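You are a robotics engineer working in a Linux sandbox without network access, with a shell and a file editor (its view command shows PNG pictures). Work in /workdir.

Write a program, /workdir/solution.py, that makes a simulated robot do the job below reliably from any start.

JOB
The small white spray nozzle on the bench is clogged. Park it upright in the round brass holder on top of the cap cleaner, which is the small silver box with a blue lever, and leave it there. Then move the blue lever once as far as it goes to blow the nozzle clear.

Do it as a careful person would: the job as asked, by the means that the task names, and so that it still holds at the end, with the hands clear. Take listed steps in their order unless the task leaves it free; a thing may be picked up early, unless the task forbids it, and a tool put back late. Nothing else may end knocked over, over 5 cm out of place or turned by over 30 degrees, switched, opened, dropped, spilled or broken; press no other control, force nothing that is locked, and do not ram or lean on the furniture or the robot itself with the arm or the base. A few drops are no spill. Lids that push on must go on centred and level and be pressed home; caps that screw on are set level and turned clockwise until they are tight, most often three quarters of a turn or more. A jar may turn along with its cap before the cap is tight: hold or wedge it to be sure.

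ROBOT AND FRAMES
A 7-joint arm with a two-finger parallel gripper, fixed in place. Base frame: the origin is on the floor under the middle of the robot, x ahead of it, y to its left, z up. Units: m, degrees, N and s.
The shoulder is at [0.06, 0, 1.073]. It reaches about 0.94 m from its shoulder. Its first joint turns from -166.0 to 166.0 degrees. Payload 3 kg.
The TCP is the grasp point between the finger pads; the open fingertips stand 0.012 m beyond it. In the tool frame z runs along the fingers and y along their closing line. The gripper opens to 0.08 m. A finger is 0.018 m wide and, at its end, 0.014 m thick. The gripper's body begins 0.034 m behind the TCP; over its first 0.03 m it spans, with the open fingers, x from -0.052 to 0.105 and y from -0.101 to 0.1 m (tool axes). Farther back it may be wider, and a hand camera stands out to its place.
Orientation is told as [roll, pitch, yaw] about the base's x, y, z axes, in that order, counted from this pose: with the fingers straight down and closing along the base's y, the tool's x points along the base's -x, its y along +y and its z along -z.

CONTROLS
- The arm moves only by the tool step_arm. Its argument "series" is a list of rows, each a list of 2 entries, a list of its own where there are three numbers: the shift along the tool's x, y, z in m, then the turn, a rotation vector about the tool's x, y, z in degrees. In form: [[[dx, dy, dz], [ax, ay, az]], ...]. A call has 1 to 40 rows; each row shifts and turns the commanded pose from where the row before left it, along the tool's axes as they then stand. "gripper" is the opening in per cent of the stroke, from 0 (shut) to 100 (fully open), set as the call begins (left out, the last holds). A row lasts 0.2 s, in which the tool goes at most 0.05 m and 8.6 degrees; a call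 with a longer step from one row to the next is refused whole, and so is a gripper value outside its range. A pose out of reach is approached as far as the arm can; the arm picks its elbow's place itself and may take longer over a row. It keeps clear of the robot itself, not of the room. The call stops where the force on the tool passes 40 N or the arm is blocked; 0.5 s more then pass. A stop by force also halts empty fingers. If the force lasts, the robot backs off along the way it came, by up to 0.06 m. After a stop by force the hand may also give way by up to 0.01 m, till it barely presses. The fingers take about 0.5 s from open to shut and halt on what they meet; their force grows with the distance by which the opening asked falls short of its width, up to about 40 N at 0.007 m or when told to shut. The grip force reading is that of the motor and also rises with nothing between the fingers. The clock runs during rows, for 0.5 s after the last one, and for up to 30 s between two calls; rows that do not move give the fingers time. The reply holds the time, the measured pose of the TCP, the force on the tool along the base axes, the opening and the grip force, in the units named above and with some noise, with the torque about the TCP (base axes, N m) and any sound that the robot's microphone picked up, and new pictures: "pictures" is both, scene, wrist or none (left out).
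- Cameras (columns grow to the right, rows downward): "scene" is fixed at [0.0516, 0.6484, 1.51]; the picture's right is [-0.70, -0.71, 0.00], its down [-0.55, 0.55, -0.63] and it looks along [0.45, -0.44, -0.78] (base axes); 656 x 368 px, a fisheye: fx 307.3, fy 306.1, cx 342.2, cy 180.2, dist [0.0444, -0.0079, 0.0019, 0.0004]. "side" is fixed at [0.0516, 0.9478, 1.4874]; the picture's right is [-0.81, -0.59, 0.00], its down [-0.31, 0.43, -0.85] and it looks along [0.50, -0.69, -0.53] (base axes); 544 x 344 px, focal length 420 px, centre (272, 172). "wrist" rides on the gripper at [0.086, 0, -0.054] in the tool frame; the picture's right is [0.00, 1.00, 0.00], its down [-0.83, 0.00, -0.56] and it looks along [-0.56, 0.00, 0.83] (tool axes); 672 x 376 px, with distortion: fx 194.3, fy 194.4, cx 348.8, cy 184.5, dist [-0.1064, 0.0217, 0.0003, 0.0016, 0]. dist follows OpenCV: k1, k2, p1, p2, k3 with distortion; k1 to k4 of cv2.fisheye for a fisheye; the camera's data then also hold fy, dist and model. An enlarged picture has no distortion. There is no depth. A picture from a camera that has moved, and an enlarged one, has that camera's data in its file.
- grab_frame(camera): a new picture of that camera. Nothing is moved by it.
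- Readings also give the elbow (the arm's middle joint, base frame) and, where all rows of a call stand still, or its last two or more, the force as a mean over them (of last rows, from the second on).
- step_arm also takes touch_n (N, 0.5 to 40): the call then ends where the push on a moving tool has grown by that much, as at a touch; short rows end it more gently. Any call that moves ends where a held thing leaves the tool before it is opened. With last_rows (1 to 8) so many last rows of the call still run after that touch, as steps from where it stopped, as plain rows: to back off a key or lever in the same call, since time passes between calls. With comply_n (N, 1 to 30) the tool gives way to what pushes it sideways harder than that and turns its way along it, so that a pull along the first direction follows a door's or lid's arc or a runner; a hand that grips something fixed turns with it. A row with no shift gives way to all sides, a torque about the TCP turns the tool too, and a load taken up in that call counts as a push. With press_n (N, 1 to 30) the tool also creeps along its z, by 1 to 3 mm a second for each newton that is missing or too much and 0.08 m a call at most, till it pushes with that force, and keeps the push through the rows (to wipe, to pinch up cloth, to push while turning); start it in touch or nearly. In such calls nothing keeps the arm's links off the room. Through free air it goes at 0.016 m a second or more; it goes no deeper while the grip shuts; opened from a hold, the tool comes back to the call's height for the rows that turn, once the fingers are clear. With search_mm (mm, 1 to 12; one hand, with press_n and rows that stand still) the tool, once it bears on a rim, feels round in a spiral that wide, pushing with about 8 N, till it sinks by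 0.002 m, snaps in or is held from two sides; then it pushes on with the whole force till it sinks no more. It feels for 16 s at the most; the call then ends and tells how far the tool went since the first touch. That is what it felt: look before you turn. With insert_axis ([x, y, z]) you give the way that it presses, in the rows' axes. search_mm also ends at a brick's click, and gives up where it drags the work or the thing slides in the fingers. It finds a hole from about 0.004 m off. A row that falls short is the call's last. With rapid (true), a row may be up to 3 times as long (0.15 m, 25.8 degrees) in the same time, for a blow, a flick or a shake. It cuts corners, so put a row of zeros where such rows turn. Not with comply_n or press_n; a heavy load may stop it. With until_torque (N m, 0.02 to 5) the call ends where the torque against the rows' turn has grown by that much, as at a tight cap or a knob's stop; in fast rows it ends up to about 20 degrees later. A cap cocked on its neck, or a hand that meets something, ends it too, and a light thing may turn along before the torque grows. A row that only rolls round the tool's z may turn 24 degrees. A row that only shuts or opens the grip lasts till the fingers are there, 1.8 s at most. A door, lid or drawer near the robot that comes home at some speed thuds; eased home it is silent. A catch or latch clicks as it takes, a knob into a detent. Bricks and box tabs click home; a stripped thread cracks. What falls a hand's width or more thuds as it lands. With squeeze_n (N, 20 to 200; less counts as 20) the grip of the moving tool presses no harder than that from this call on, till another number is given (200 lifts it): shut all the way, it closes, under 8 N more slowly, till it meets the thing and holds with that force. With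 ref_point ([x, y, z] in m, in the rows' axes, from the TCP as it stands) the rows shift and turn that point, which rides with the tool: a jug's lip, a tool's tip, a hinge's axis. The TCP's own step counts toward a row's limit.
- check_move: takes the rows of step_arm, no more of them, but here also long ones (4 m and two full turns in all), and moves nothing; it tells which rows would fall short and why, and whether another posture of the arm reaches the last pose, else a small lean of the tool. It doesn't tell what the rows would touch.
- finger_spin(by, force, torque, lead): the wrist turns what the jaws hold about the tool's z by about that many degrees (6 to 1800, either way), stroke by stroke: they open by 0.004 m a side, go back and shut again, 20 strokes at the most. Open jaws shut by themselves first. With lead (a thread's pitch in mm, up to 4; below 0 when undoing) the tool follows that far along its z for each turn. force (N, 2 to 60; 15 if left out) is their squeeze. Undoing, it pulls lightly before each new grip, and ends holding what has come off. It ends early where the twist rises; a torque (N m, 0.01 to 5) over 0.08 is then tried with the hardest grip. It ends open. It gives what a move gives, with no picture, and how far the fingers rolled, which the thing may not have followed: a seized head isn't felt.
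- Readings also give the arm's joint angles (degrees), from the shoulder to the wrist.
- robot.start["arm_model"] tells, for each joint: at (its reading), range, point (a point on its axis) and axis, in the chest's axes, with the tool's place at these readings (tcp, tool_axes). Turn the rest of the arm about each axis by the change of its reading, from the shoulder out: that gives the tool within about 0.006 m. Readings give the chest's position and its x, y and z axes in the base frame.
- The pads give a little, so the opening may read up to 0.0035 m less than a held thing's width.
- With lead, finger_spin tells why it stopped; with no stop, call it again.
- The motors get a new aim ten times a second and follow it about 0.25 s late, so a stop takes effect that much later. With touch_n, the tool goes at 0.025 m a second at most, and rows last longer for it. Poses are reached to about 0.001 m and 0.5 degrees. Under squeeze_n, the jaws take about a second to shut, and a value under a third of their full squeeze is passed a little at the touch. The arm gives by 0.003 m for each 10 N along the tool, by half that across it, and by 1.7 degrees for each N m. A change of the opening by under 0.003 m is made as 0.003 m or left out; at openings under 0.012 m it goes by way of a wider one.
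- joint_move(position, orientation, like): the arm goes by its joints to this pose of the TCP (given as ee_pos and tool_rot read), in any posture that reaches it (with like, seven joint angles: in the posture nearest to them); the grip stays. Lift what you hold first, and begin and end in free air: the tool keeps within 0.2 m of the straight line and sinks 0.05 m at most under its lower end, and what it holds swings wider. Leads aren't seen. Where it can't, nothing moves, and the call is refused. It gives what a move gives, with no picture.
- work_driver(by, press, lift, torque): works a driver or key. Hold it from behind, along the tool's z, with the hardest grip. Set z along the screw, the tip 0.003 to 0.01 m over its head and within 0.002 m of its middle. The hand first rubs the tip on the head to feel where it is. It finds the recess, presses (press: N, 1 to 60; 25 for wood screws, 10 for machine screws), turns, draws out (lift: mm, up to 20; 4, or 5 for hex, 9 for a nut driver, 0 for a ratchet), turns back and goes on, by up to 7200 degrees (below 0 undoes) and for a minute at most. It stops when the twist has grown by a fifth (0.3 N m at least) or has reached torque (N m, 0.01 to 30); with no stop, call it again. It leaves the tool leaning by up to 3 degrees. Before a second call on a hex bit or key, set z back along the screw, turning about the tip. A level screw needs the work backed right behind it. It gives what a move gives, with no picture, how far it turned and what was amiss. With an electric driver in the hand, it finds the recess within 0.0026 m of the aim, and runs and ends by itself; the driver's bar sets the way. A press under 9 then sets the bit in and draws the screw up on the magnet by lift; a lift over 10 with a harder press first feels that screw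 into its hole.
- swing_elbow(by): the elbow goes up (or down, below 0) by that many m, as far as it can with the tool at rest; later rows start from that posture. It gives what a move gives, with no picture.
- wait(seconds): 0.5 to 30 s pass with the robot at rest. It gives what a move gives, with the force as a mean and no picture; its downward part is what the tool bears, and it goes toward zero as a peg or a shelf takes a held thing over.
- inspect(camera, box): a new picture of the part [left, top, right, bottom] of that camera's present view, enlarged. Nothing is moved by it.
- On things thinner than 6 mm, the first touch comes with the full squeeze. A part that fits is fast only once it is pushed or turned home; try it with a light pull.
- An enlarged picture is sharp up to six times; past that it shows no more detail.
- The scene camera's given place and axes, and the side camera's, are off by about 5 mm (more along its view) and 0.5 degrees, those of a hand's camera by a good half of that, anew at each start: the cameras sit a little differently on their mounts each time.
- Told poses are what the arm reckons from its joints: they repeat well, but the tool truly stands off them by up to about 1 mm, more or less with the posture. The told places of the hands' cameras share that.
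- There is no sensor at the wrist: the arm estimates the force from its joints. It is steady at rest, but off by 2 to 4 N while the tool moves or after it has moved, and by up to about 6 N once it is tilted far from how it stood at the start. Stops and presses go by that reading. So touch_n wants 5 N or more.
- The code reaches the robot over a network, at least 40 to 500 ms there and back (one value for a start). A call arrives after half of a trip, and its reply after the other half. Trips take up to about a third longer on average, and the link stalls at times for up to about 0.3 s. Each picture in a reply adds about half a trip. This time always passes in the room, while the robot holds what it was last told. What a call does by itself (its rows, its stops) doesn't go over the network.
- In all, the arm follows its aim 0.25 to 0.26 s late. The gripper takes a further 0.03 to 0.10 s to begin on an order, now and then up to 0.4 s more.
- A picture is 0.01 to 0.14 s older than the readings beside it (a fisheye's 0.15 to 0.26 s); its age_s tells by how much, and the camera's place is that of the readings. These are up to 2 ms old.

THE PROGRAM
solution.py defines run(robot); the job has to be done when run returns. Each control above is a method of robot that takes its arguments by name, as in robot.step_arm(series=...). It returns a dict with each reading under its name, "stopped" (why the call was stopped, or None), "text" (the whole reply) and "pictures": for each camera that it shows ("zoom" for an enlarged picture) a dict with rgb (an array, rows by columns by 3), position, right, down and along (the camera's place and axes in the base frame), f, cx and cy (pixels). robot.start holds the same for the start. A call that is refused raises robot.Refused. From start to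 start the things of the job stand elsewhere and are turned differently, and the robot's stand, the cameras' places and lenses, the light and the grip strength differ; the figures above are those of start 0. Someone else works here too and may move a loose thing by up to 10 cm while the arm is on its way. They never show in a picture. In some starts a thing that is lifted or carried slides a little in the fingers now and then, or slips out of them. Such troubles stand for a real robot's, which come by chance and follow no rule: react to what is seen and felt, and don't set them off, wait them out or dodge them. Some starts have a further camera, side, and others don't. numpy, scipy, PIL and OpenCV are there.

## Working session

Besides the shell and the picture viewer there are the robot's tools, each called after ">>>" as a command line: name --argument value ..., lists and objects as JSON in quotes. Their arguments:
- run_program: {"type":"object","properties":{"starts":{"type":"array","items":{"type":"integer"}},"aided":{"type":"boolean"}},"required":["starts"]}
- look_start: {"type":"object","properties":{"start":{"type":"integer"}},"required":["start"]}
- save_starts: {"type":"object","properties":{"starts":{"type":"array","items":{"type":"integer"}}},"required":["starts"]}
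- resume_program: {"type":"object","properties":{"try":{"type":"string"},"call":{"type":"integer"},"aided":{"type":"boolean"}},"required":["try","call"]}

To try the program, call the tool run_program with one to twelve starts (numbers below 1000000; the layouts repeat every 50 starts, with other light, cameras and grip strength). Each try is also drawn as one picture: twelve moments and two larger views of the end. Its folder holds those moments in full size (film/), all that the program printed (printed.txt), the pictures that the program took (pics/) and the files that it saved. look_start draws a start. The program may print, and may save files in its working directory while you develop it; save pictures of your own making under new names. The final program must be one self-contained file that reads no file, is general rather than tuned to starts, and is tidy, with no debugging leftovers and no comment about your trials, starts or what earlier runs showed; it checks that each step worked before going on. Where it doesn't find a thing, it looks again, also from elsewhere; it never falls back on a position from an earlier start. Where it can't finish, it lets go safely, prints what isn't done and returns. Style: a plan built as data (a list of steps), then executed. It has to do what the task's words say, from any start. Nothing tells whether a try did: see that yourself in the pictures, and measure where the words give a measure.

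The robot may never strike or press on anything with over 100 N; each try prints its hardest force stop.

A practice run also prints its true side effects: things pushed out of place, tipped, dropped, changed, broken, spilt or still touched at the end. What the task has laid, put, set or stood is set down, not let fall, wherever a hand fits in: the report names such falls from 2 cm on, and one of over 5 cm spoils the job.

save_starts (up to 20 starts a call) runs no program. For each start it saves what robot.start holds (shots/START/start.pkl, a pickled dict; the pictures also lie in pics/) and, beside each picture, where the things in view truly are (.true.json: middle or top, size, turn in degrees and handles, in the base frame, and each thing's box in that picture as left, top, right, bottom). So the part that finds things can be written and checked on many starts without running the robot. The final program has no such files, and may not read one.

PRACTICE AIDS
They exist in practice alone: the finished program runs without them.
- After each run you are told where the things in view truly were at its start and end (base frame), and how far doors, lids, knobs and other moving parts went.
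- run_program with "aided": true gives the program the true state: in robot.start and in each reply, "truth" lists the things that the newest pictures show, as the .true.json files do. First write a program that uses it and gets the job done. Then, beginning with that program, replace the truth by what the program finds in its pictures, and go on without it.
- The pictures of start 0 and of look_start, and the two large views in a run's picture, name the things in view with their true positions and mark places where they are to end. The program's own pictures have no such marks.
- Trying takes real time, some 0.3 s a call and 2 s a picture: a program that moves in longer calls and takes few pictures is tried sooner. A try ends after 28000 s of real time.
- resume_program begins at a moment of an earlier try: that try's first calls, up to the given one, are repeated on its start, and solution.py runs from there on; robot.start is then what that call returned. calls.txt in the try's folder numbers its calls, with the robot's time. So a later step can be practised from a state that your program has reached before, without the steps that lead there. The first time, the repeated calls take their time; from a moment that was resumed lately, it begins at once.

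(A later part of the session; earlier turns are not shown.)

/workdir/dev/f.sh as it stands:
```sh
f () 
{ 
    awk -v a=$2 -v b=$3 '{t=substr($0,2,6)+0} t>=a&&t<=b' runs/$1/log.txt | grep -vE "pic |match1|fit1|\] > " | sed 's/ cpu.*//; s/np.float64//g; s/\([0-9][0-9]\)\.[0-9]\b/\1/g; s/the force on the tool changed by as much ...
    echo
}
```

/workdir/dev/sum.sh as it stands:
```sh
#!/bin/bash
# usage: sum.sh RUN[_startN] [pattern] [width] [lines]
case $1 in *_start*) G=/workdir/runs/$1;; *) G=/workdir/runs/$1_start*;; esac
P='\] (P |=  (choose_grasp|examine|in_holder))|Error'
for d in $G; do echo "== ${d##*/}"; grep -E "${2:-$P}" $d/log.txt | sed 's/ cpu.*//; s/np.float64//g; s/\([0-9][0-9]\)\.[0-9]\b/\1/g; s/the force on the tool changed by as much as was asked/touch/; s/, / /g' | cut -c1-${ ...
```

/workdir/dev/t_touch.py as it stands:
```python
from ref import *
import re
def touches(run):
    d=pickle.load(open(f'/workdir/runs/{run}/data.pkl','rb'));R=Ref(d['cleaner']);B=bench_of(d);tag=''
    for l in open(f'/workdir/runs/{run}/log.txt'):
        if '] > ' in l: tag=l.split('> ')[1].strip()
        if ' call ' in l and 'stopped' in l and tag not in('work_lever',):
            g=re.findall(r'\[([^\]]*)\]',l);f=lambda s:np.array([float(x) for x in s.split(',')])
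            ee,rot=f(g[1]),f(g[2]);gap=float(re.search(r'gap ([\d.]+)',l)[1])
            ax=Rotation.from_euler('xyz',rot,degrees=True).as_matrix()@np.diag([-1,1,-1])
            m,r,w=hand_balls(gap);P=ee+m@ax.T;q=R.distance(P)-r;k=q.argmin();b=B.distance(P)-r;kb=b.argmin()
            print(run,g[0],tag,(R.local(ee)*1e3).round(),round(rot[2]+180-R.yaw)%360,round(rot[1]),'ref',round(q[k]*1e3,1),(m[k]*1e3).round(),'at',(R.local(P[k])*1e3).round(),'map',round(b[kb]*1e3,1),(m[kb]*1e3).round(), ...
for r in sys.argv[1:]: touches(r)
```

>>> run_program --starts '[100,102,103,104,105,106,108,109,110,112,113,114]' --aided true

```text
start 100: the program ran to its end; ended at 156 s after 83 calls; force stops 0; side effects: none; picture: runs/020_start100/film.png
truly, at the start (base frame, m): clogged nozzle middle [0.543, 0.424, 0.887], turned -87.0 degrees; cap cleaner spigot top [0.368, 0.608, 0.944], turned -135.0 degrees; cap cleaner air lever middle [0.412, 0.573, 0.977], turned to -0.0 degrees (shut 0.0, open 35.0); ink bottle cap middle [0.099, 0.651, 1.021], turned -45.0 degrees; ink bottle cap middle [0.042, 0.707, 1.021], turned -45.0 degrees; ink bottle middle [0.099, 0.651, 0.947], turned -45.0 degrees; ink bottle middle [0.042, 0.707, 0.947], turned -45.0 degrees; stirring stick middle [-0.103, 0.845, 0.988], turned -45.0 degrees; ink mixer switch middle [0.142, 0.765, 0.906], turned to -0.0 degrees (shut 0.0, open 50.0)
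truly, at the end (base frame, m): clogged nozzle middle [0.367, 0.608, 0.951], turned -72.0 degrees; cap cleaner spigot top [0.368, 0.608, 0.944], turned -135.0 degrees; cap cleaner air lever middle [0.412, 0.573, 0.977], turned to -0.0 degrees (shut 0.0, open 35.0); ink bottle cap middle [0.099, 0.651, 1.021], turned -45.0 degrees; ink bottle middle [0.099, 0.651, 0.947], turned -45.0 degrees; ink bottle cap middle [0.042, 0.707, 1.021], turned -45.0 degrees; ink mixer cup middle [0.226, 0.806, 0.975], slid to -0.0 (shut 0.0, open 0.005); ink bottle middle [0.042, 0.707, 0.947], turned -45.0 degrees; ink mixer switch middle [0.142, 0.765, 0.906], turned to -0.0 degrees (shut 0.0, open 50.0)
truly, parts that move: cap cleaner air lever turns from 0 (shut) to 35 (open) degrees: -0 at the start, -0 to 35 on the way, -0 at the end; ink mixer switch turns from 0 (shut) to 50 (open) degrees: -0 at the start, -0 to -0 on the way, -0 at the end; ink mixer cup slides from 0 (shut) to 5 (open) mm: -0 at the start, -0 to -0 on the way, -0 at the end; compressor switch turns from 0 (shut) to 50 (open) degrees: -0 at the start, -0 to -0 on the way, -0 at the end; compressor drain valve turns from 0 (shut) to 90 (open) degrees: 0 at the start, 0 to 0 on the way, 0 at the end; black tint pump slides from 0 (shut) to 13 (open) mm: -0 at the start, -0 to -0 on the way, -0 at the end; blue tint pump slides from 0 (shut) to 13 (open) mm: -0 at the start, -0 to -0 on the way, -0 at the end
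155.5 0 s been moved once to its stop.

start 102: the program ran to its end; ended at 191 s after 112 calls; force stops 0; side effects: none; picture: runs/020_start102/film.png
truly, at the start (base frame, m): clogged nozzle middle [0.213, 0.491, 0.887], turned 136.0 degrees; cap cleaner spigot top [0.368, 0.537, 0.944], turned -135.0 degrees; cap cleaner air lever middle [0.412, 0.503, 0.977], turned to -0.0 degrees (shut 0.0, open 35.0); ink bottle cap middle [0.099, 0.58, 1.021], turned -45.0 degrees; ink bottle cap middle [0.042, 0.636, 1.021], turned -45.0 degrees; ink bottle middle [0.099, 0.58, 0.947], turned -45.0 degrees; ink bottle middle [0.042, 0.636, 0.947], turned -45.0 degrees; stirring stick middle [-0.103, 0.774, 0.988], turned -45.0 degrees
truly, at the end (base frame, m): clogged nozzle middle [0.367, 0.537, 0.951], turned -31.0 degrees; cap cleaner spigot top [0.368, 0.537, 0.944], turned -135.0 degrees; cap cleaner air lever middle [0.412, 0.503, 0.977], turned to -0.0 degrees (shut 0.0, open 35.0); ink bottle cap middle [0.099, 0.58, 1.021], turned -45.0 degrees; ink bottle middle [0.099, 0.58, 0.947], turned -45.0 degrees; ink bottle cap middle [0.042, 0.636, 1.021], turned -45.0 degrees; clogged caps dish middle [0.377, 0.264, 0.888], turned -45.0 degrees; ink mixer cup middle [0.226, 0.735, 0.975], slid to -0.0 (shut 0.0, open 0.005); ink bottle middle [0.042, 0.636, 0.947], turned -45.0 degrees; ink mixer switch middle [0.142, 0.694, 0.906], turned to -0.0 degrees (shut 0.0, open 50.0)
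truly, parts that move: cap cleaner air lever turns from 0 (shut) to 35 (open) degrees: -0 at the start, -0 to 35 on the way, -0 at the end; ink mixer cup slides from 0 (shut) to 5 (open) mm: -0 at the start, -0 to -0 on the way, -0 at the end; ink mixer switch turns from 0 (shut) to 50 (open) degrees: -0 at the start, -0 to -0 on the way, -0 at the end; compressor switch turns from 0 (shut) to 50 (open) degrees: -0 at the start, -0 to -0 on the way, -0 at the end; compressor drain valve turns from 0 (shut) to 90 (open) degrees: 0 at the start, 0 to 0 on the way, 0 at the end; black tint pump slides from 0 (shut) to 13 (open) mm: -0 at the start, -0 to -0 on the way, -0 at the end; blue tint pump slides from 0 (shut) to 13 (open) mm: -0 at the start, -0 to -0 on the way, -0 at the end; yellow tint pump slides from 0 (shut) to 13 (open) mm: -0 at the start, -0 to -0 on the way, -0 at the end
190.4 1 s been moved once to its stop.

start 103: the program ran to its end; ended at 186 s after 112 calls; force stops 0; side effects: none; picture: runs/020_start103/film.png
truly, at the start (base frame, m): clogged nozzle middle [0.329, 0.329, 0.887], turned -107.0 degrees; cap cleaner spigot top [0.332, 0.502, 0.944], turned -135.0 degrees; cap cleaner air lever middle [0.377, 0.467, 0.977], turned to -0.0 degrees (shut 0.0, open 35.0); ink bottle cap middle [0.064, 0.544, 1.021], turned -45.0 degrees; ink bottle cap middle [0.007, 0.601, 1.021], turned -45.0 degrees; ink bottle middle [0.064, 0.544, 0.947], turned -45.0 degrees; ink bottle middle [0.007, 0.601, 0.947], turned -45.0 degrees; ink mixer cup middle [0.191, 0.7, 0.975], slid to -0.0 (shut 0.0, open 0.005); stirring stick middle [-0.138, 0.739, 0.988], turned -45.0 degrees; ink mixer switch middle [0.107, 0.659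, 0.906], turned to -0.0 degrees (shut 0.0, open 50.0); black tint pump middle [0.092, 0.905, 1.224], slid to -0.0 (shut 0.0, open 0.013); stirring stick middle [-0.103, 0.774, 0.988], turned -45.0 degrees
truly, at the end (base frame, m): clogged nozzle middle [0.332, 0.502, 0.951], turned -111.0 degrees; cap cleaner spigot top [0.332, 0.502, 0.944], turned -135.0 degrees; cap cleaner air lever middle [0.377, 0.467, 0.977], turned to -0.0 degrees (shut 0.0, open 35.0); ink bottle cap middle [0.064, 0.544, 1.021], turned -45.0 degrees; ink bottle middle [0.064, 0.544, 0.947], turned -45.0 degrees; ink bottle cap middle [0.007, 0.601, 1.021], turned -45.0 degrees; ink mixer cup middle [0.191, 0.7, 0.975], slid to -0.0 (shut 0.0, open 0.005); ink bottle middle [0.007, 0.601, 0.947], turned -45.0 degrees; ink mixer switch middle [0.107, 0.659, 0.906], turned to -0.0 degrees (shut 0.0, open 50.0); clogged caps dish middle [0.439, 0.197, 0.888], turned -45.0 degrees
truly, parts that move: cap cleaner air lever turns from 0 (shut) to 35 (open) degrees: -0 at the start, -0 to 35 on the way, -0 at the end; ink mixer cup slides from 0 (shut) to 5 (open) mm: -0 at the start, -0 to -0 on the way, -0 at the end; ink mixer switch turns from 0 (shut) to 50 (open) degrees: -0 at the start, -0 to -0 on the way, -0 at the end; black tint pump slides from 0 (shut) to 13 (open) mm: -0 at the start, -0 to -0 on the way, -0 at the end; compressor switch turns from 0 (shut) to 50 (open) degrees: -0 at the start, -0 to -0 on the way, -0 at the end; compressor drain valve turns from 0 (shut) to 90 (open) degrees: 0 at the start, 0 to 0 on the way, 0 at the end; blue tint pump slides from 0 (shut) to 13 (open) mm: -0 at the start, -0 to -0 on the way, -0 at the end; yellow tint pump slides from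 0 (shut) to 13 (open) mm: -0 at the start, -0 to -0 on the way, -0 at the end
185.9 1 s been moved once to its stop.

start 104: the program ran to its end; ended at 371 s after 178 calls; force stops 0; side effects: none; picture: runs/020_start104/film.png
truly, at the start (base frame, m): clogged nozzle middle [0.167, 0.622, 0.887], turned 4.0 degrees; cap cleaner spigot top [0.297, 0.537, 0.944], turned -135.0 degrees; cap cleaner air lever middle [0.341, 0.503, 0.977], turned to -0.0 degrees (shut 0.0, open 35.0); ink bottle cap middle [0.028, 0.58, 1.021], turned -45.0 degrees; ink bottle middle [0.028, 0.58, 0.947], turned -45.0 degrees; ink bottle cap middle [-0.028, 0.636, 1.021], turned -45.0 degrees; clogged caps dish middle [0.363, 0.321, 0.888], turned -45.0 degrees; ink mixer cup middle [0.156, 0.735, 0.975], slid to -0.0 (shut 0.0, open 0.005); ink bottle middle [-0.028, 0.636, 0.947], turned -45.0 degrees; ink mixer switch middle [0.072, 0.694, 0.906], turned to -0.0 degrees (shut 0.0, open 50.0)
truly, at the end (base frame, m): clogged nozzle middle [0.297, 0.539, 0.951], turned 83.0 degrees; cap cleaner spigot top [0.297, 0.537, 0.944], turned -135.0 degrees; cap cleaner air lever middle [0.341, 0.503, 0.977], turned to -0.0 degrees (shut 0.0, open 35.0); ink bottle cap middle [0.028, 0.58, 1.021], turned -45.0 degrees; ink bottle middle [0.028, 0.58, 0.947], turned -45.0 degrees; ink bottle cap middle [-0.028, 0.636, 1.021], turned -45.0 degrees; clogged caps dish middle [0.363, 0.321, 0.888], turned -45.0 degrees; ink mixer cup middle [0.156, 0.735, 0.975], slid to -0.0 (shut 0.0, open 0.005); ink bottle middle [-0.028, 0.636, 0.947], turned -45.0 degrees; ink mixer switch middle [0.072, 0.694, 0.906], turned to -0.0 degrees (shut 0.0, open 50.0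)
truly, parts that move: cap cleaner air lever turns from 0 (shut) to 35 (open) degrees: -0 at the start, -0 to 35 on the way, -0 at the end; ink mixer cup slides from 0 (shut) to 5 (open) mm: -0 at the start, -0 to -0 on the way, -0 at the end; ink mixer switch turns from 0 (shut) to 50 (open) degrees: -0 at the start, -0 to -0 on the way, -0 at the end; compressor switch turns from 0 (shut) to 50 (open) degrees: -0 at the start, -0 to -0 on the way, -0 at the end; compressor drain valve turns from 0 (shut) to 90 (open) degrees: 0 at the start, 0 to 0 on the way, 0 at the end; black tint pump slides from 0 (shut) to 13 (open) mm: -0 at the start, -0 to -0 on the way, -0 at the end; blue tint pump slides from 0 (shut) to 13 (open) mm: -0 at the start, -0 to -0 on the way, -0 at the end; yellow tint pump slides from 0 (shut) to 13 (open) mm: -0 at the start, -0 to -0 on the way, -0 at the end
371.1 1 s been moved once to its stop.

start 105: the program ran to its end; ended at 487 s after 268 calls; force stops 0; side effects: none; picture: runs/020_start105/film.png
truly, at the start (base frame, m): clogged nozzle middle [0.242, 0.624, 0.887], turned 160.0 degrees; cap cleaner spigot top [0.33, 0.59, 0.944], turned -90.0 degrees; cap cleaner air lever middle [0.386, 0.597, 0.977], turned to -0.0 degrees (shut 0.0, open 35.0); ink bottle cap middle [0.11, 0.43, 1.021], turned 0.0 degrees; ink bottle cap middle [0.03, 0.43, 1.021], turned 0.0 degrees; ink bottle middle [0.11, 0.43, 0.947], turned 0.0 degrees; ink mixer cup middle [0.09, 0.63, 0.975], slid to -0.0 (shut 0.0, open 0.005); ink bottle middle [0.03, 0.43, 0.947], turned 0.0 degrees; ink mixer switch middle [0.06, 0.541, 0.906], turned to -0.0 degrees (shut 0.0, open 50.0); stirring stick middle [-0.17,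 0.425, 0.988], turned 0.0 degrees; stirring stick middle [-0.17, 0.475, 0.988], turned 0.0 degrees
truly, at the end (base frame, m): clogged nozzle middle [0.33, 0.59, 0.951], turned -142.0 degrees; cap cleaner spigot top [0.33, 0.59, 0.944], turned -90.0 degrees; cap cleaner air lever middle [0.386, 0.597, 0.977], turned to -0.0 degrees (shut 0.0, open 35.0); ink bottle cap middle [0.11, 0.43, 1.021], turned 0.0 degrees; ink bottle middle [0.11, 0.43, 0.947], turned 0.0 degrees; ink bottle cap middle [0.03, 0.43, 1.021], turned 0.0 degrees; ink mixer cup middle [0.09, 0.63, 0.975], slid to -0.0 (shut 0.0, open 0.005); ink bottle middle [0.03, 0.43, 0.947], turned 0.0 degrees; ink mixer switch middle [0.06, 0.541, 0.906], turned to -0.0 degrees (shut 0.0, open 50.0); clogged caps dish middle [0.635, 0.45, 0.888], turned 0.0 degrees
truly, parts that move: cap cleaner air lever turns from 0 (shut) to 35 (open) degrees: -0 at the start, -0 to 35 on the way, -0 at the end; ink mixer cup slides from 0 (shut) to 5 (open) mm: -0 at the start, -0 to -0 on the way, -0 at the end; ink mixer switch turns from 0 (shut) to 50 (open) degrees: -0 at the start, -0 to -0 on the way, -0 at the end; black tint pump slides from 0 (shut) to 13 (open) mm: -0 at the start, -0 to -0 on the way, -0 at the end; compressor switch turns from 0 (shut) to 50 (open) degrees: -0 at the start, -0 to -0 on the way, -0 at the end; compressor drain valve turns from 0 (shut) to 90 (open) degrees: 0 at the start, 0 to 0 on the way, 0 at the end
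487.3 5 s been moved once to its stop.

start 106: the program ran to its end; ended at 229 s after 127 calls; force stops 1, the hardest at 43 N; side effects: none; picture: runs/020_start106/film.png
truly, at the start (base frame, m): clogged nozzle middle [0.304, 0.33, 0.887], turned 142.0 degrees; cap cleaner spigot top [0.332, 0.502, 0.944], turned -135.0 degrees; cap cleaner air lever middle [0.377, 0.467, 0.977], turned to -0.0 degrees (shut 0.0, open 35.0); ink bottle cap middle [0.064, 0.544, 1.021], turned -45.0 degrees; clogged caps dish middle [0.351, 0.238, 0.888], turned -45.0 degrees; ink mixer cup middle [0.191, 0.7, 0.975], slid to -0.0 (shut 0.0, open 0.005)
truly, at the end (base frame, m): clogged nozzle middle [0.332, 0.502, 0.951], turned 142.0 degrees; cap cleaner spigot top [0.332, 0.502, 0.944], turned -135.0 degrees; cap cleaner air lever middle [0.377, 0.467, 0.977], turned to -0.0 degrees (shut 0.0, open 35.0); ink bottle cap middle [0.064, 0.544, 1.021], turned -45.0 degrees; ink bottle middle [0.064, 0.544, 0.947], turned -45.0 degrees; ink bottle cap middle [0.007, 0.601, 1.021], turned -45.0 degrees; clogged caps dish middle [0.351, 0.238, 0.888], turned -45.0 degrees; ink mixer cup middle [0.191, 0.7, 0.975], slid to -0.0 (shut 0.0, open 0.005); ink bottle middle [0.007, 0.601, 0.947], turned -45.0 degrees; ink mixer switch middle [0.107, 0.659, 0.906], turned to -0.0 degrees (shut 0.0, open 50.0)
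truly, parts that move: cap cleaner air lever turns from 0 (shut) to 35 (open) degrees: -0 at the start, -0 to 35 on the way, -0 at the end; ink mixer cup slides from 0 (shut) to 5 (open) mm: -0 at the start, -0 to -0 on the way, -0 at the end; ink mixer switch turns from 0 (shut) to 50 (open) degrees: -0 at the start, -0 to -0 on the way, -0 at the end; compressor switch turns from 0 (shut) to 50 (open) degrees: -0 at the start, -0 to -0 on the way, -0 at the end; compressor drain valve turns from 0 (shut) to 90 (open) degrees: 0 at the start, 0 to 0 on the way, 0 at the end; blue tint pump slides from 0 (shut) to 13 (open) mm: -0 at the start, -0 to -0 on the way, -0 at the end; right aerosol bench drawer slides from 0 (shut) to 360 (open) mm: 0 at the start, 0 to 0 on the way, 0 at the end; yellow tint pump slides from 0 (shut) to 13 (open) mm: -0 at the start, -0 to -0 on the way, -0 at the end
229.2 2 s been moved once to its stop.

start 108: the program ran to its end; ended at 214 s after 111 calls; force stops 0; side effects: none; picture: runs/020_start108/film.png
truly, at the start (base frame, m): clogged nozzle middle [0.422, 0.383, 0.887], turned 27.0 degrees; cap cleaner spigot top [0.368, 0.537, 0.944], turned -135.0 degrees; cap cleaner air lever middle [0.412, 0.503, 0.977], turned to -0.0 degrees (shut 0.0, open 35.0); clogged caps dish middle [0.503, 0.204, 0.888], turned -45.0 degrees; compressor switch middle [0.747, 0.28, 1.059], turned to -0.0 degrees (shut 0.0, open 50.0); compressor drain valve middle [0.731, 0.236, 0.949], turned to 0.0 degrees (shut 0.0, open 90.0)
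truly, at the end (base frame, m): clogged nozzle middle [0.367, 0.538, 0.951], turned -70.0 degrees; cap cleaner spigot top [0.368, 0.537, 0.944], turned -135.0 degrees; cap cleaner air lever middle [0.412, 0.503, 0.977], turned to -0.0 degrees (shut 0.0, open 35.0); ink bottle cap middle [0.099, 0.58, 1.021], turned -45.0 degrees; ink bottle middle [0.099, 0.58, 0.947], turned -45.0 degrees; ink bottle cap middle [0.042, 0.636, 1.021], turned -45.0 degrees; ink mixer cup middle [0.226, 0.735, 0.975], slid to -0.0 (shut 0.0, open 0.005); ink bottle middle [0.042, 0.636, 0.947], turned -45.0 degrees; ink mixer switch middle [0.142, 0.694, 0.906], turned to -0.0 degrees (shut 0.0, open 50.0)
truly, parts that move: cap cleaner air lever turns from 0 (shut) to 35 (open) degrees: -0 at the start, -0 to 35 on the way, -0 at the end; compressor switch turns from 0 (shut) to 50 (open) degrees: -0 at the start, -0 to -0 on the way, -0 at the end; compressor drain valve turns from 0 (shut) to 90 (open) degrees: 0 at the start, 0 to 0 on the way, 0 at the end; ink mixer cup slides from 0 (shut) to 5 (open) mm: -0 at the start, -0 to -0 on the way, -0 at the end; ink mixer switch turns from 0 (shut) to 50 (open) degrees: -0 at the start, -0 to -0 on the way, -0 at the end; black tint pump slides from 0 (shut) to 13 (open) mm: -0 at the start, -0 to -0 on the way, -0 at the end; right aerosol bench drawer slides from 0 (shut) to 360 (open) mm: 0 at the start, 0 to 0 on the way, 0 at the end
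213.9 1 s been moved once to its stop.

start 109: the program ran to its end; ended at 181 s after 98 calls; force stops 0; side effects: none; picture: runs/020_start109/film.png
truly, at the start (base frame, m): clogged nozzle middle [0.476, 0.49, 0.887], turned -28.0 degrees; cap cleaner spigot top [0.69, 0.17, 0.944], turned 180.0 degrees; cap cleaner air lever middle [0.697, 0.114, 0.977], turned to -0.0 degrees (shut 0.0, open 35.0); ink bottle cap middle [0.53, 0.39, 1.021], turned -90.0 degrees; ink bottle cap middle [0.53, 0.47, 1.021], turned -90.0 degrees; ink bottle middle [0.53, 0.39, 0.947], turned -90.0 degrees; clogged caps dish middle [0.55, 0.049, 0.888], turned -90.0 degrees
truly, at the end (base frame, m): clogged nozzle middle [0.691, 0.17, 0.951], turned -9.0 degrees; cap cleaner spigot top [0.69, 0.17, 0.944], turned 180.0 degrees; cap cleaner air lever middle [0.697, 0.114, 0.977], turned to -0.0 degrees (shut 0.0, open 35.0); ink bottle cap middle [0.53, 0.39, 1.021], turned -90.0 degrees; clogged caps dish middle [0.55, 0.049, 0.888], turned -90.0 degrees; ink bottle middle [0.53, 0.39, 0.947], turned -90.0 degrees; ink bottle cap middle [0.53, 0.47, 1.021], turned -90.0 degrees; ink mixer cup middle [0.73, 0.41, 0.975], slid to -0.0 (shut 0.0, open 0.005); ink bottle middle [0.53, 0.47, 0.947], turned -90.0 degrees; ink mixer switch middle [0.642, 0.44, 0.906], turned to -0.0 degrees (shut 0.0, open 50.0)
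truly, parts that move: cap cleaner air lever turns from 0 (shut) to 35 (open) degrees: -0 at the start, -0 to 35 on the way, -0 at the end; ink mixer cup slides from 0 (shut) to 5 (open) mm: -0 at the start, -0 to -0 on the way, -0 at the end; ink mixer switch turns from 0 (shut) to 50 (open) degrees: -0 at the start, -0 to -0 on the way, -0 at the end; compressor switch turns from 0 (shut) to 50 (open) degrees: -0 at the start, -0 to -0 on the way, -0 at the end; compressor drain valve turns from 0 (shut) to 90 (open) degrees: 0 at the start, 0 to 0 on the way, 0 at the end; black tint pump slides from 0 (shut) to 13 (open) mm: -0 at the start, -0 to -0 on the way, -0 at the end; blue tint pump slides from 0 (shut) to 13 (open) mm: -0 at the start, -0 to -0 on the way, -0 at the end; right aerosol bench drawer slides from 0 (shut) to 360 (open) mm: 0 at the start, 0 to 0 on the way, 0 at the end
180.8 0 s been moved once to its stop.

start 110: the program ran to its end; ended at 168 s after 86 calls; force stops 0; side effects: none; picture: runs/020_start110/film.png
truly, at the start (base frame, m): clogged nozzle middle [0.165, 0.523, 0.887], turned -20.0 degrees; cap cleaner spigot top [0.368, 0.537, 0.944], turned -135.0 degrees; cap cleaner air lever middle [0.412, 0.503, 0.977], turned to -0.0 degrees (shut 0.0, open 35.0); ink bottle cap middle [0.099, 0.58, 1.021], turned -45.0 degrees; ink bottle middle [0.099, 0.58, 0.947], turned -45.0 degrees; ink bottle cap middle [0.042, 0.636, 1.021], turned -45.0 degrees; clogged caps dish middle [0.432, 0.275, 0.888], turned -45.0 degrees
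truly, at the end (base frame, m): clogged nozzle middle [0.368, 0.537, 0.951], turned 145.0 degrees; cap cleaner spigot top [0.368, 0.537, 0.944], turned -135.0 degrees; cap cleaner air lever middle [0.412, 0.503, 0.977], turned to -0.0 degrees (shut 0.0, open 35.0); ink bottle cap middle [0.099, 0.58, 1.021], turned -45.0 degrees; ink bottle middle [0.099, 0.58, 0.947], turned -45.0 degrees; ink bottle cap middle [0.042, 0.636, 1.021], turned -45.0 degrees; ink mixer cup middle [0.226, 0.735, 0.975], slid to -0.0 (shut 0.0, open 0.005); clogged caps dish middle [0.432, 0.275, 0.888], turned -45.0 degrees; ink bottle middle [0.042, 0.636, 0.947], turned -45.0 degrees; ink mixer switch middle [0.142, 0.694, 0.906], turned to -0.0 degrees (shut 0.0, open 50.0)
truly, parts that move: cap cleaner air lever turns from 0 (shut) to 35 (open) degrees: -0 at the start, -0 to 35 on the way, -0 at the end; ink mixer cup slides from 0 (shut) to 5 (open) mm: -0 at the start, -0 to -0 on the way, -0 at the end; ink mixer switch turns from 0 (shut) to 50 (open) degrees: -0 at the start, -0 to -0 on the way, -0 at the end; compressor switch turns from 0 (shut) to 50 (open) degrees: -0 at the start, -0 to -0 on the way, -0 at the end; compressor drain valve turns from 0 (shut) to 90 (open) degrees: 0 at the start, 0 to 0 on the way, 0 at the end; black tint pump slides from 0 (shut) to 13 (open) mm: -0 at the start, -0 to -0 on the way, -0 at the end
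167.9 0 s been moved once to its stop.

start 112: the program ran to its end; ended at 222 s after 125 calls; force stops 0; side effects: none; picture: runs/020_start112/film.png
truly, at the start (base frame, m): clogged nozzle middle [0.254, 0.485, 0.887], turned 77.0 degrees; cap cleaner spigot top [0.403, 0.573, 0.944], turned -135.0 degrees; cap cleaner air lever middle [0.447, 0.538, 0.977], turned to -0.0 degrees (shut 0.0, open 35.0); ink bottle cap middle [0.134, 0.615, 1.021], turned -45.0 degrees; ink bottle cap middle [0.078, 0.672, 1.021], turned -45.0 degrees; ink bottle middle [0.134, 0.615, 0.947], turned -45.0 degrees; ink bottle middle [0.078, 0.672, 0.947], turned -45.0 degrees; ink mixer switch middle [0.178, 0.729, 0.906], turned to -0.0 degrees (shut 0.0, open 50.0); ink mixer cup middle [0.261, 0.771, 0.975], slid to -0.0 (shut 0.0, open 0.005); stirring stick middle [-0.067, 0.81, 0.988], turned -45.0 degrees; stirring stick middle [-0.032, 0.845, 0.988], turned -45.0 degrees
truly, at the end (base frame, m): clogged nozzle middle [0.402, 0.573, 0.951], turned 37.0 degrees; cap cleaner spigot top [0.403, 0.573, 0.944], turned -135.0 degrees; cap cleaner air lever middle [0.447, 0.538, 0.977], turned to -0.0 degrees (shut 0.0, open 35.0); ink bottle cap middle [0.134, 0.615, 1.021], turned -45.0 degrees; ink bottle middle [0.134, 0.615, 0.947], turned -45.0 degrees; ink bottle cap middle [0.078, 0.672, 1.021], turned -45.0 degrees; ink mixer cup middle [0.261, 0.771, 0.975], slid to -0.0 (shut 0.0, open 0.005); ink bottle middle [0.078, 0.672, 0.947], turned -45.0 degrees; clogged caps dish middle [0.481, 0.297, 0.888], turned -45.0 degrees; ink mixer switch middle [0.178, 0.729, 0.906], turned to -0.0 degrees (shut 0.0, open 50.0)
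truly, parts that move: cap cleaner air lever turns from 0 (shut) to 35 (open) degrees: -0 at the start, -0 to 35 on the way, -0 at the end; ink mixer switch turns from 0 (shut) to 50 (open) degrees: -0 at the start, -0 to -0 on the way, -0 at the end; ink mixer cup slides from 0 (shut) to 5 (open) mm: -0 at the start, -0 to -0 on the way, -0 at the end; compressor switch turns from 0 (shut) to 50 (open) degrees: -0 at the start, -0 to -0 on the way, -0 at the end; compressor drain valve turns from 0 (shut) to 90 (open) degrees: 0 at the start, 0 to 0 on the way, 0 at the end; black tint pump slides from 0 (shut) to 13 (open) mm: -0 at the start, -0 to -0 on the way, -0 at the end; blue tint pump slides from 0 (shut) to 13 (open) mm: -0 at the start, -0 to -0 on the way, -0 at the end; right aerosol bench drawer slides from 0 (shut) to 360 (open) mm: 0 at the start, 0 to 0 on the way, 0 at the end
222.2 0 s been moved once to its stop.

start 113: the program ran to its end; ended at 148 s after 83 calls; force stops 0; side effects: none; picture: runs/020_start113/film.png
truly, at the start (base frame, m): clogged nozzle middle [0.207, 0.544, 0.887], turned -146.0 degrees; cap cleaner spigot top [0.368, 0.608, 0.944], turned -135.0 degrees; cap cleaner air lever middle [0.412, 0.573, 0.977], turned to -0.0 degrees (shut 0.0, open 35.0); compressor switch middle [0.747, 0.351, 1.059], turned to -0.0 degrees (shut 0.0, open 50.0); compressor drain valve middle [0.731, 0.306, 0.949], turned to 0.0 degrees (shut 0.0, open 90.0); red spray paint nozzle middle [0.792, -0.156, 1.068], slid to -0.0 (shut 0.0, open 0.003); clogged caps dish middle [0.377, 0.401, 0.888], turned -45.0 degrees
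truly, at the end (base frame, m): clogged nozzle middle [0.368, 0.608, 0.951], turned -4.0 degrees; cap cleaner spigot top [0.368, 0.608, 0.944], turned -135.0 degrees; cap cleaner air lever middle [0.412, 0.573, 0.977], turned to -0.0 degrees (shut 0.0, open 35.0); ink bottle cap middle [0.099, 0.651, 1.021], turned -45.0 degrees; ink bottle middle [0.099, 0.651, 0.947], turned -45.0 degrees; ink bottle cap middle [0.042, 0.707, 1.021], turned -45.0 degrees; clogged caps dish middle [0.377, 0.401, 0.888], turned -45.0 degrees; ink mixer cup middle [0.226, 0.806, 0.975], slid to -0.0 (shut 0.0, open 0.005); ink bottle middle [0.042, 0.707, 0.947], turned -45.0 degrees; ink mixer switch middle [0.142, 0.765, 0.906], turned to -0.0 degrees (shut 0.0, open 50.0)
truly, parts that move: cap cleaner air lever turns from 0 (shut) to 35 (open) degrees: -0 at the start, -0 to 35 on the way, -0 at the end; compressor switch turns from 0 (shut) to 50 (open) degrees: -0 at the start, -0 to -0 on the way, -0 at the end; compressor drain valve turns from 0 (shut) to 90 (open) degrees: 0 at the start, 0 to 0 on the way, 0 at the end; red spray paint nozzle slides from 0 (shut) to 3 (open) mm: -0 at the start, -0 to -0 on the way, -0 at the end; ink mixer cup slides from 0 (shut) to 5 (open) mm: -0 at the start, -0 to -0 on the way, -0 at the end; ink mixer switch turns from 0 (shut) to 50 (open) degrees: -0 at the start, -0 to -0 on the way, -0 at the end; black tint pump slides from 0 (shut) to 13 (open) mm: -0 at the start, -0 to -0 on the way, -0 at the end; right aerosol bench drawer slides from 0 (shut) to 360 (open) mm: 0 at the start, 0 to 0 on the way, 0 at the end
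148.1 1 s been moved once to its stop.

start 114: the program ran to its end; ended at 222 s after 117 calls; force stops 0; side effects: none; picture: runs/020_start114/film.png
truly, at the start (base frame, m): clogged nozzle middle [0.395, 0.444, 0.887], turned -58.0 degrees; cap cleaner spigot top [0.59, 0.07, 0.944], turned -180.0 degrees; cap cleaner air lever middle [0.597, 0.014, 0.977], turned to -0.0 degrees (shut 0.0, open 35.0); compressor switch middle [0.676, -0.38, 1.059], turned to -0.0 degrees (shut 0.0, open 50.0); clogged caps dish middle [0.45, -0.039, 0.888], turned -90.0 degrees; compressor drain valve middle [0.633, -0.4, 0.949], turned to 0.0 degrees (shut 0.0, open 90.0)
truly, at the end (base frame, m): clogged nozzle middle [0.589, 0.071, 0.951], turned -88.0 degrees; cap cleaner spigot top [0.59, 0.07, 0.944], turned -180.0 degrees; cap cleaner air lever middle [0.597, 0.014, 0.977], turned to -0.0 degrees (shut 0.0, open 35.0); ink bottle cap middle [0.43, 0.29, 1.021], turned -90.0 degrees; clogged caps dish middle [0.45, -0.039, 0.888], turned -90.0 degrees; ink bottle middle [0.43, 0.29, 0.947], turned -90.0 degrees; ink bottle cap middle [0.43, 0.37, 1.021], turned -90.0 degrees; ink mixer cup middle [0.63, 0.31, 0.975], slid to -0.0 (shut 0.0, open 0.005); ink bottle middle [0.43, 0.37, 0.947], turned -90.0 degrees; ink mixer switch middle [0.541, 0.34, 0.906], turned to -0.0 degrees (shut 0.0, open 50.0)
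truly, parts that move: cap cleaner air lever turns from 0 (shut) to 35 (open) degrees: -0 at the start, -0 to 35 on the way, -0 at the end; compressor switch turns from 0 (shut) to 50 (open) degrees: -0 at the start, -0 to -0 on the way, -0 at the end; compressor drain valve turns from 0 (shut) to 90 (open) degrees: 0 at the start, 0 to 0 on the way, 0 at the end; ink mixer cup slides from 0 (shut) to 5 (open) mm: -0 at the start, -0 to -0 on the way, -0 at the end; ink mixer switch turns from 0 (shut) to 50 (open) degrees: -0 at the start, -0 to -0 on the way, -0 at the end; black tint pump slides from 0 (shut) to 13 (open) mm: -0 at the start, -0 to -0 on the way, -0 at the end; yellow tint pump slides from 0 (shut) to 13 (open) mm: -0 at the start, -0 to -0 on the way, -0 at the end; right aerosol bench drawer slides from 0 (shut) to 360 (open) mm: 0 at the start, 0 to 0 on the way, 0 at the end
221.8 0 s been moved once to its stop.
```

```bash
cd /workdir; dev/sum.sh 020 '\] (P  Could|=  (choose_grasp)|   chk|   swing joint)|Error' 170 30
```

```text
== 020_start100
[  70] =  choose_grasp (([253 -3.4 20] 36 47) 0 'gap' 26 'room' 19 0.19)
== 020_start102
[  66] =  choose_grasp (([-75 -142 21] 265 35) 0 'gap' 26 'room' 26 0.03)
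[  72] P  Could not pick up the nozzle: the nozzle is no longer where it was.
[ 101] =  choose_grasp (([-126 -177 20] 230 40) 0 'gap' 26 'room' 28 0.03)
== 020_start103
[  37]    swing joint_move None [0.121 0.6768 1.2038] [0.0 19 -135] [68 13 22 86 -20 67 -128] 
[  68] =  choose_grasp (([122 -123 19] 46 35) 0 'gap' 26 'room' 27 0.02)
[  72] P  Could not pick up the nozzle: the nozzle is no longer where it was.
[ 102] =  choose_grasp (([165 -56 20] 61 40) 0 'gap' 26 'room' 20 0.05)
== 020_start104
[  77] =  choose_grasp (([-151 -36 21] 336 -28) 1 'gap' 26 'room' 14 0.58)
[ 108] =  choose_grasp (([-151 -36 21] 336 -28) 1 'gap' 26 'room' 16 0.52)
[ 141] P  Could not stand the nozzle where it can be taken: the fingers missed the nozzle.
[ 187] =  choose_grasp (([-127 35 18] 36 -10) 1 'gap' 26 'room' 5.1 1.09)
[ 224] =  choose_grasp (([-127 35 18] 41 -10) 1 'gap' 26 'room' 5.4 1.07)
[ 282] =  choose_grasp (([-29 -150 19] 46 35) 0 'gap' 26 'room' 38 0.02)
[ 371]    swing joint_move None [0.1751 0.4205 1.2002] [-0.4 -0.1 44] [72 -22 2.1 123 0.4 79 30] 
== 020_start105
[  71] =  choose_grasp (([-90 18 18] 351 10) 1 'gap' 54 'room' 14 0.81)
[ 103] =  choose_grasp (([-88 32 19] 331 18) 1 'gap' 26 'room' 17 0.49)
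[ 132] P  Could not stand the nozzle where it can be taken: the nozzle slipped out of the fingers.
[ 170] =  choose_grasp (([-108 -1.8 18] 11 10) 1 'gap' 26 'room' 13 0.61)
[ 176] P  Could not stand the nozzle where it can be taken: the nozzle is no longer where it was.
[ 212] =  choose_grasp (([-102 -71 20] 181 30) 0 'gap' 26 'room' 13 0.33)
[ 240] =  choose_grasp (([-102 -71 20] 181 30) 0 'gap' 26 'room' 13 0.33)
[ 271] P  Could not park the nozzle in the holder: the nozzle slipped out of the fingers.
[ 288] =  choose_grasp (([-76 -123 20] 271 35) 0 'gap' 26 'room' 23 0.03)
[ 309] P  Could not park the nozzle in the holder: the nozzle slipped out of the fingers.
[ 329] =  choose_grasp (([-108 -81 19] 343 -10) 2 'gap' 26 'room' 19 0.79)
[ 363] =  choose_grasp (([-30 -150 20] 31 40) 0 'gap' 26 'room' 29 0.02)
[ 382] P  Could not pick up the nozzle: stopped in row 6: the held thing left the tool.
[ 400] =  choose_grasp (([-34 -154 20] 36 40) 0 'gap' 26 'room' 26 0.02)
== 020_start106
[  64] P  Could not measure the holder: the holder's rim is unclear.
[  66] P  Could not map the bench: stopped in row 5: the force on the tool passed its limit at 43 N (the readings are from after the stop).
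[ 115]    swing joint_move None [0.2457 0.5439 1.2014] [0.0 20 -133] [96 -9.0 -21 114 -15 57 -145] 
[ 145] =  choose_grasp (([103 -141 20] 46 35) 0 'gap' 26 'room' 25 0.02)
== 020_start108
[  40]    swing joint_move None [0.282 0.5818 1.2021] [0.0 19 -135] [52 0.1 18 104 -10 57 -148] 
[  70] =  choose_grasp (([148 -69 20] 190 35) 0 'gap' 26 'room' 34 0.04)
[  80] P  Could not pick up the nozzle: the nozzle is no longer where it was.
[ 111] =  choose_grasp (([149 -34 20] 150 40) 0 'gap' 80 'room' 25 0.37)
== 020_start109
[  82] =  choose_grasp (([-300 -240 20] 36 40) 0 'gap' 80 'room' 21 0.39)
== 020_start110
[  72] =  choose_grasp (([-129 -156 20] 241 35) 0 'gap' 26 'room' 25 0.03)
== 020_start112
[ 138] =  choose_grasp (([-40 -168 20] 86 40) 0 'gap' 26 'room' 25 0.02)
== 020_start113
[  64] =  choose_grasp (([-66 -159 20] 265 35) 0 'gap' 26 'room' 25 0.03)
[ 135] P  Could not move the lever once to its stop: the pose is out of reach.
== 020_start114
[  85] =  choose_grasp (([-369 -204 19] 101 47) 0 'gap' 26 'room' 14 0.47)
[ 119] =  choose_grasp (([-370 -201 20] 76 40) 0 'gap' 26 'room' 26 0.04)
```

```bash
cd /workdir/dev; python3 t_touch.py $(cd ../runs; ls -d 020_*) 2>&1 | grep -v lower_and | cut -c1-230 | head -30
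```

```text
020_start105  132.4 set_down [-86. -68. 134.] 312 10 ref 43.5 [ -7. -91. -46.] at [-28.   4. 178.] map 43.5 [ -7. -91. -46.] F -1.5, -1.4, 1.3
020_start105  271.6 park [ -75. -119.   84.] 254 21 ref 54.2 [   0.  -66. -130.] at [  1. -93. 206.] map 54.3 [   0.  -66. -130.] F 0.5, 1.1, 0.2
020_start105  309.3 park [-115.  -62.  105.] 306 36 ref 24.9 [  0. -80. -64.] at [-72.  15. 157.] map 25.0 [  0. -80. -64.] F -1.1, -0.6, 1.2
020_start105  382.3 check_place [ -30. -150.   32.] 31 40 ref 40.0 [   0.  -66. -130.] at [-137. -137.  131.] map 32.3 [   0.    0. -195.] F -1.8, -0.3, 1.2
020_start106   66.4 survey [ 32. -31. 150.] 30 28 ref 0.3 [ 6. 15.  8.] at [ 48. -39. 145.] map 0.5 [ 6. 15.  8.] F -2.1, -0.9, 0.1
```

```bash
cd /workdir; . dev/f.sh; f 020_start106 48 67; f 020_start113 108 142 | cut -c1-190; f 020_start104 108 143; grep -E "match1|fit1|pic " runs/020_start104/log.txt | sed -n '20,40p' | cut -c1-80; grep -h "=  fit_cup" runs/0{17,19,20}*/log.txt | cut -c1-110 | awk '$1=="[" && $2+0<100' | head -40
```

```text
[  59]    call 34 7 {'gripper': 32} [0.2988 0.5 1.1032] [0.3 30 -169] F [0.0 1.6 2.3] gap 0.0264 [34 -8.5 34 127 -29 47 -103] 
[  59] =  way (([-23 -24 134] 46 35) 'room' [-50 -51] [-51] 'z' [231 231 231 183 134 134 134])
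[  64]    call 36 22 {'touch_n': 9} [0.2969 0.4999 1.0064] [-0.4 34 -174] F [0.8 3.0 0.9] gap 0.0264 [33 1.7 37 131 -51 42 -77] 
[  64] =  fit_cup ([-0.2 -0.9 0.0] (0.4375) [-0.8 0.6 -1.3])
[  64] !  measure_holder the holder's rim is unclear
[  64] P  Could not measure the holder: the holder's rim is unclear.
[  66]    call 38 22 {} [0.3327 0.4583 1.0302] [-0.5 27 164] F [-2.1 -0.9 0.1] gap 0.0238 [31 -1.2 35 128 -34 53 -76] stopped in row 5: the force on the tool passed its limit at 43 N (the readings are
[  66] !  survey stopped in row 5: the force on the tool passed its limit at 43 N (the readings are from after the stop)
[  66] !  map_bench stopped in row 5: the force on the tool passed its limit at 43 N (the readings are from after the stop)
[  66] P  Could not map the bench: stopped in row 5: the force on the tool passed its limit at 43 N (the readings are from after the stop).

[ 110]    call 68 10 {} [0.4211 0.5822 1.0433] [0.1 -0.2 44] F [-0.6 0.4 -0.1] gap 0.0 [46 26 15 87 -7.1 67 17] 
[ 114]    call 69 20 {'touch_n': 25} [0.378 0.5403 1.0074] [-0.2 0.4 44] F [1.7 2.3 1.6] gap 0.0 [45 17 16 105 -5.8 58 18] 
[ 118]    call 70 23 {'touch_n': 12} [0.371 0.533 0.9955] [0.4 -0.5 44] F [1.0 2.4 2.8] gap 0.0 [44 16 16 109 -5.3 54 18] stopped in row 14: touch
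[ 120]    call 71 8 {} [0.3706 0.5329 0.9941] [-0.4 0.2 44] F [1.4 0.6 4.3] gap 0.0 [44 16 16 108 -6.0 55 19] 
[ 121]    wait F [1.4 0.6 4.3] {}
[ 124]    call 73 8 {} [0.3706 0.5329 0.9941] [0.1 -0.1 44] F [0.9 0.6 11] gap 0.0 [44 16 16 108 -5.6 55 18] 
[ 125]    wait F [0.9 0.7 11] {}
[ 128]    call 75 11 {} [0.3706 0.5328 0.9941] [0.2 -0.5 44] F [3.9 4.6 19] gap 0.0 [44 16 16 109 -5.6 54 18] 
[ 129]    wait F [3.8 4.8 19] {}
[ 135]    call 77 24 {} [0.4176 0.5789 1.0313] [0.0 0.6 44] F [-1.9 -1.7 -0.2] gap 0.0 [45 26 15 88 -7.2 66 17] 
[ 135] !  work_lever the pose is out of reach
[ 135] P  Could not move the lever once to its stop: the pose is out of reach.
[ 135] =  way (([-35 -20 139] 30 35) 'room' [27 46] [23] 'z' [151 161 171 226 151 152 139])
[ 140]    call 79 23 {} [0.3269 0.6193 1.0188] [0.4 35 165] F [1.0 1.6 2.7] gap 0.0 [53 28 26 93 -50 72 -66] 

[ 108]    call 61 8 {} [0.1436 0.6348 1.1274] [-0.1 18 -30] F [-0.9 -0.2 -1.9] gap 0.0801 [46 13 34 98 10 64 106] 
[ 108] =  choose_grasp (([-151 -36 21] 336 -28) 1 'gap' 26 'room' 16 0.52)
[ 121]    call 63 7 {'gripper': 32} [0.1436 0.6349 1.1273] [-0.1 18 -30] F [-0.8 0.0 -2.0] gap 0.0255 [46 13 34 98 10 64 106] 
[ 121] =  way (([-151 -36 33] 336 -28) 'room' [78 16] [16] 'z' [247 252 244 192 102 43 33])
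[ 128]    call 65 26 {} [0.1668 0.6221 0.9126] [-0.2 -27 110] F [0.9 -0.4 -0.5] gap 0.0255 [34 28 43 125 -11 10 -29] 
[ 128] =  check_place ([-1.2 6.1 -0.1] 'err[-69 -27 0.8]t0')
[ 130]    call 67 4 {} [0.1658 0.6279 0.913] [0.2 -28 110] F [0.9 -0.3 0.0] gap 0.0255 [34 29 43 124 -11 10 -29] 
[ 133]    call 68 9 {'touch_n': 7} [0.1653 0.6283 0.9006] [-0.1 -28 109] F [0.1 0.8 -0.1] gap 0.0255 [36 30 41 125 -12 8.6 -28] 
[ 136]    call 69 7 {'gripper': 0.0 'squeeze_n': 30} [0.1656 0.629 0.9007] [0.1 -28 109] F [0.1 -0.1 -0.8] gap 0.0 [36 30 41 124 -12 9.3 -28] 
[ 138]    call 70 7 {'gripper': 32} [0.1656 0.629 0.9007] [0.1 -28 109] F [0.1 -0.1 -0.7] gap 0.0259 [36 30 41 124 -12 9.3 -28] 
[ 141]    call 71 9 {} [0.1658 0.6269 0.9133] [-0.3 -27 110] F [-0.1 0.2 -2.6] gap 0.0259 [35 28 43 125 -11 10 -28] 
[ 141] !  take the fingers missed the nozzle
[ 141] !  present_nozzle the fingers missed the nozzle
[ 141] P  Could not stand the nozzle where it can be taken: the fingers missed the nozzle.
[ 141] =  way (([-150 -56 84] 91 18) 'room' [15 38] [16] 'z' [33 54 92 119 100 85 84])

[  68.0]    pic 19 inspect
[  72.1]    pic 20 inspect
[  77.5]    pic 21 inspect
[  85.7]    pic 22 grab_frame
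[  89.4]    pic 23 grab_frame
[  94.0]    pic 24 grab_frame
[ 100.6]    pic 25 grab_frame
[ 105.0]    pic 26 grab_frame
[ 108.7]    pic 27 grab_frame
[ 128.3]    pic 28 inspect
[ 128.3]    match1 0.39
[ 128.3]    fit1 [0.01 0.02 1.  ] 0.51
[ 146.9]    pic 29 inspect
[ 152.7]    pic 30 inspect
[ 159.7]    pic 31 grab_frame
[ 163.4]    pic 32 grab_frame
[ 168.0]    pic 33 grab_frame
[ 175.7]    pic 34 inspect
[ 180.1]    pic 35 inspect
[ 187.1]    pic 36 inspect
[ 194.5]    pic 37 grab_frame
[  57.8] =  fit_cup ([-0.2, -0.2, 0.0], np.float64(1.0), [0.0, 0.5, 7.1]) cpu 0.0
[  57.0] =  fit_cup ([0.1, -0.4, 0.0], np.float64(1.0), [0.7, -0.5, 7.2]) cpu 0.0
[  66.6] =  fit_cup ([-0.2, 0.1, 0.0], np.float64(0.993118789460924), [0.8, -0.2, 7.5]) cpu 0.0
[  72.8] =  fit_cup ([0.4, 0.0, 0.0], np.float64(1.0), [-0.3, 0.1, 6.3]) cpu 0.0
[  56.5] =  fit_cup ([0.3, -0.5, 0.0], np.float64(1.0), [-1.4, 1.2, 7.2]) cpu 0.0
[  61.7] =  fit_cup ([1.1, -0.1, 0.0], np.float64(1.0), [0.4, -0.3, 6.4]) cpu 0.0
[  62.9] =  fit_cup ([0.4, -0.0, 0.0], np.float64(1.0), [-0.4, -0.9, 6.9]) cpu 0.0
[  60.3] =  fit_cup ([0.4, 0.2, 0.0], np.float64(1.0), [-0.1, -0.4, 7.9]) cpu 0.0
[  57.3] =  fit_cup ([0.2, -0.1, 0.0], np.float64(1.0), [0.3, -0.0, 6.7]) cpu 0.0
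[  84.7] =  fit_cup ([-0.2, -0.3, 0.0], np.float64(0.9852901697158813), [0.8, -0.5, 7.6]) cpu 0.0
[  73.4] =  fit_cup ([-0.0, 0.1, 0.0], np.float64(1.0), [-0.4, -0.1, 6.8]) cpu 0.0
[  58.8] =  fit_cup ([0.2, 0.1, 0.0], np.float64(1.0), [-1.3, 0.6, 7.1]) cpu 0.0
[  59.8] =  fit_cup ([-0.2, -0.2, 0.0], np.float64(1.0), [0.1, 0.7, 6.9]) cpu 0.0
[  60.1] =  fit_cup ([0.1, -0.0, 0.0], np.float64(1.0), [-1.1, 1.1, 6.4]) cpu 0.0
[  61.9] =  fit_cup ([-1.2, -0.8, 0.0], np.float64(1.0), [-0.4, 1.4, 8.1]) cpu 0.0
[  68.0] =  fit_cup ([-1.1, -0.2, 0.0], np.float64(1.0), [-0.6, 0.5, 6.6]) cpu 0.0
[  62.1] =  fit_cup ([0.6, -0.4, 0.0], np.float64(1.0), [0.4, 1.0, 7.2]) cpu 0.0
[  64.6] =  fit_cup ([-0.2, -0.9, 0.0], np.float64(0.4375), [-0.8, 0.6, -1.3]) cpu 0.0
[  62.9] =  fit_cup ([0.3, 0.1, 0.0], np.float64(1.0), [-0.3, 0.6, 6.9]) cpu 0.0
[  71.7] =  fit_cup ([-0.0, -0.5, 0.0], np.float64(1.0), [0.2, 0.7, 7.4]) cpu 0.0
[  62.8] =  fit_cup ([0.2, -0.7, 0.0], np.float64(1.0), [0.4, 0.1, 6.6]) cpu 0.0
[  55.7] =  fit_cup ([-0.3, -0.4, 0.0], np.float64(1.0), [-0.5, -0.0, 7.4]) cpu 0.0
[  56.9] =  fit_cup ([0.4, 0.2, 0.0], np.float64(1.0), [-0.9, -0.0, 6.9]) cpu 0.0
[  71.3] =  fit_cup ([0.1, -0.0, 0.0], np.float64(1.0), [-0.1, 0.1, 7.6]) cpu 0.0
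```

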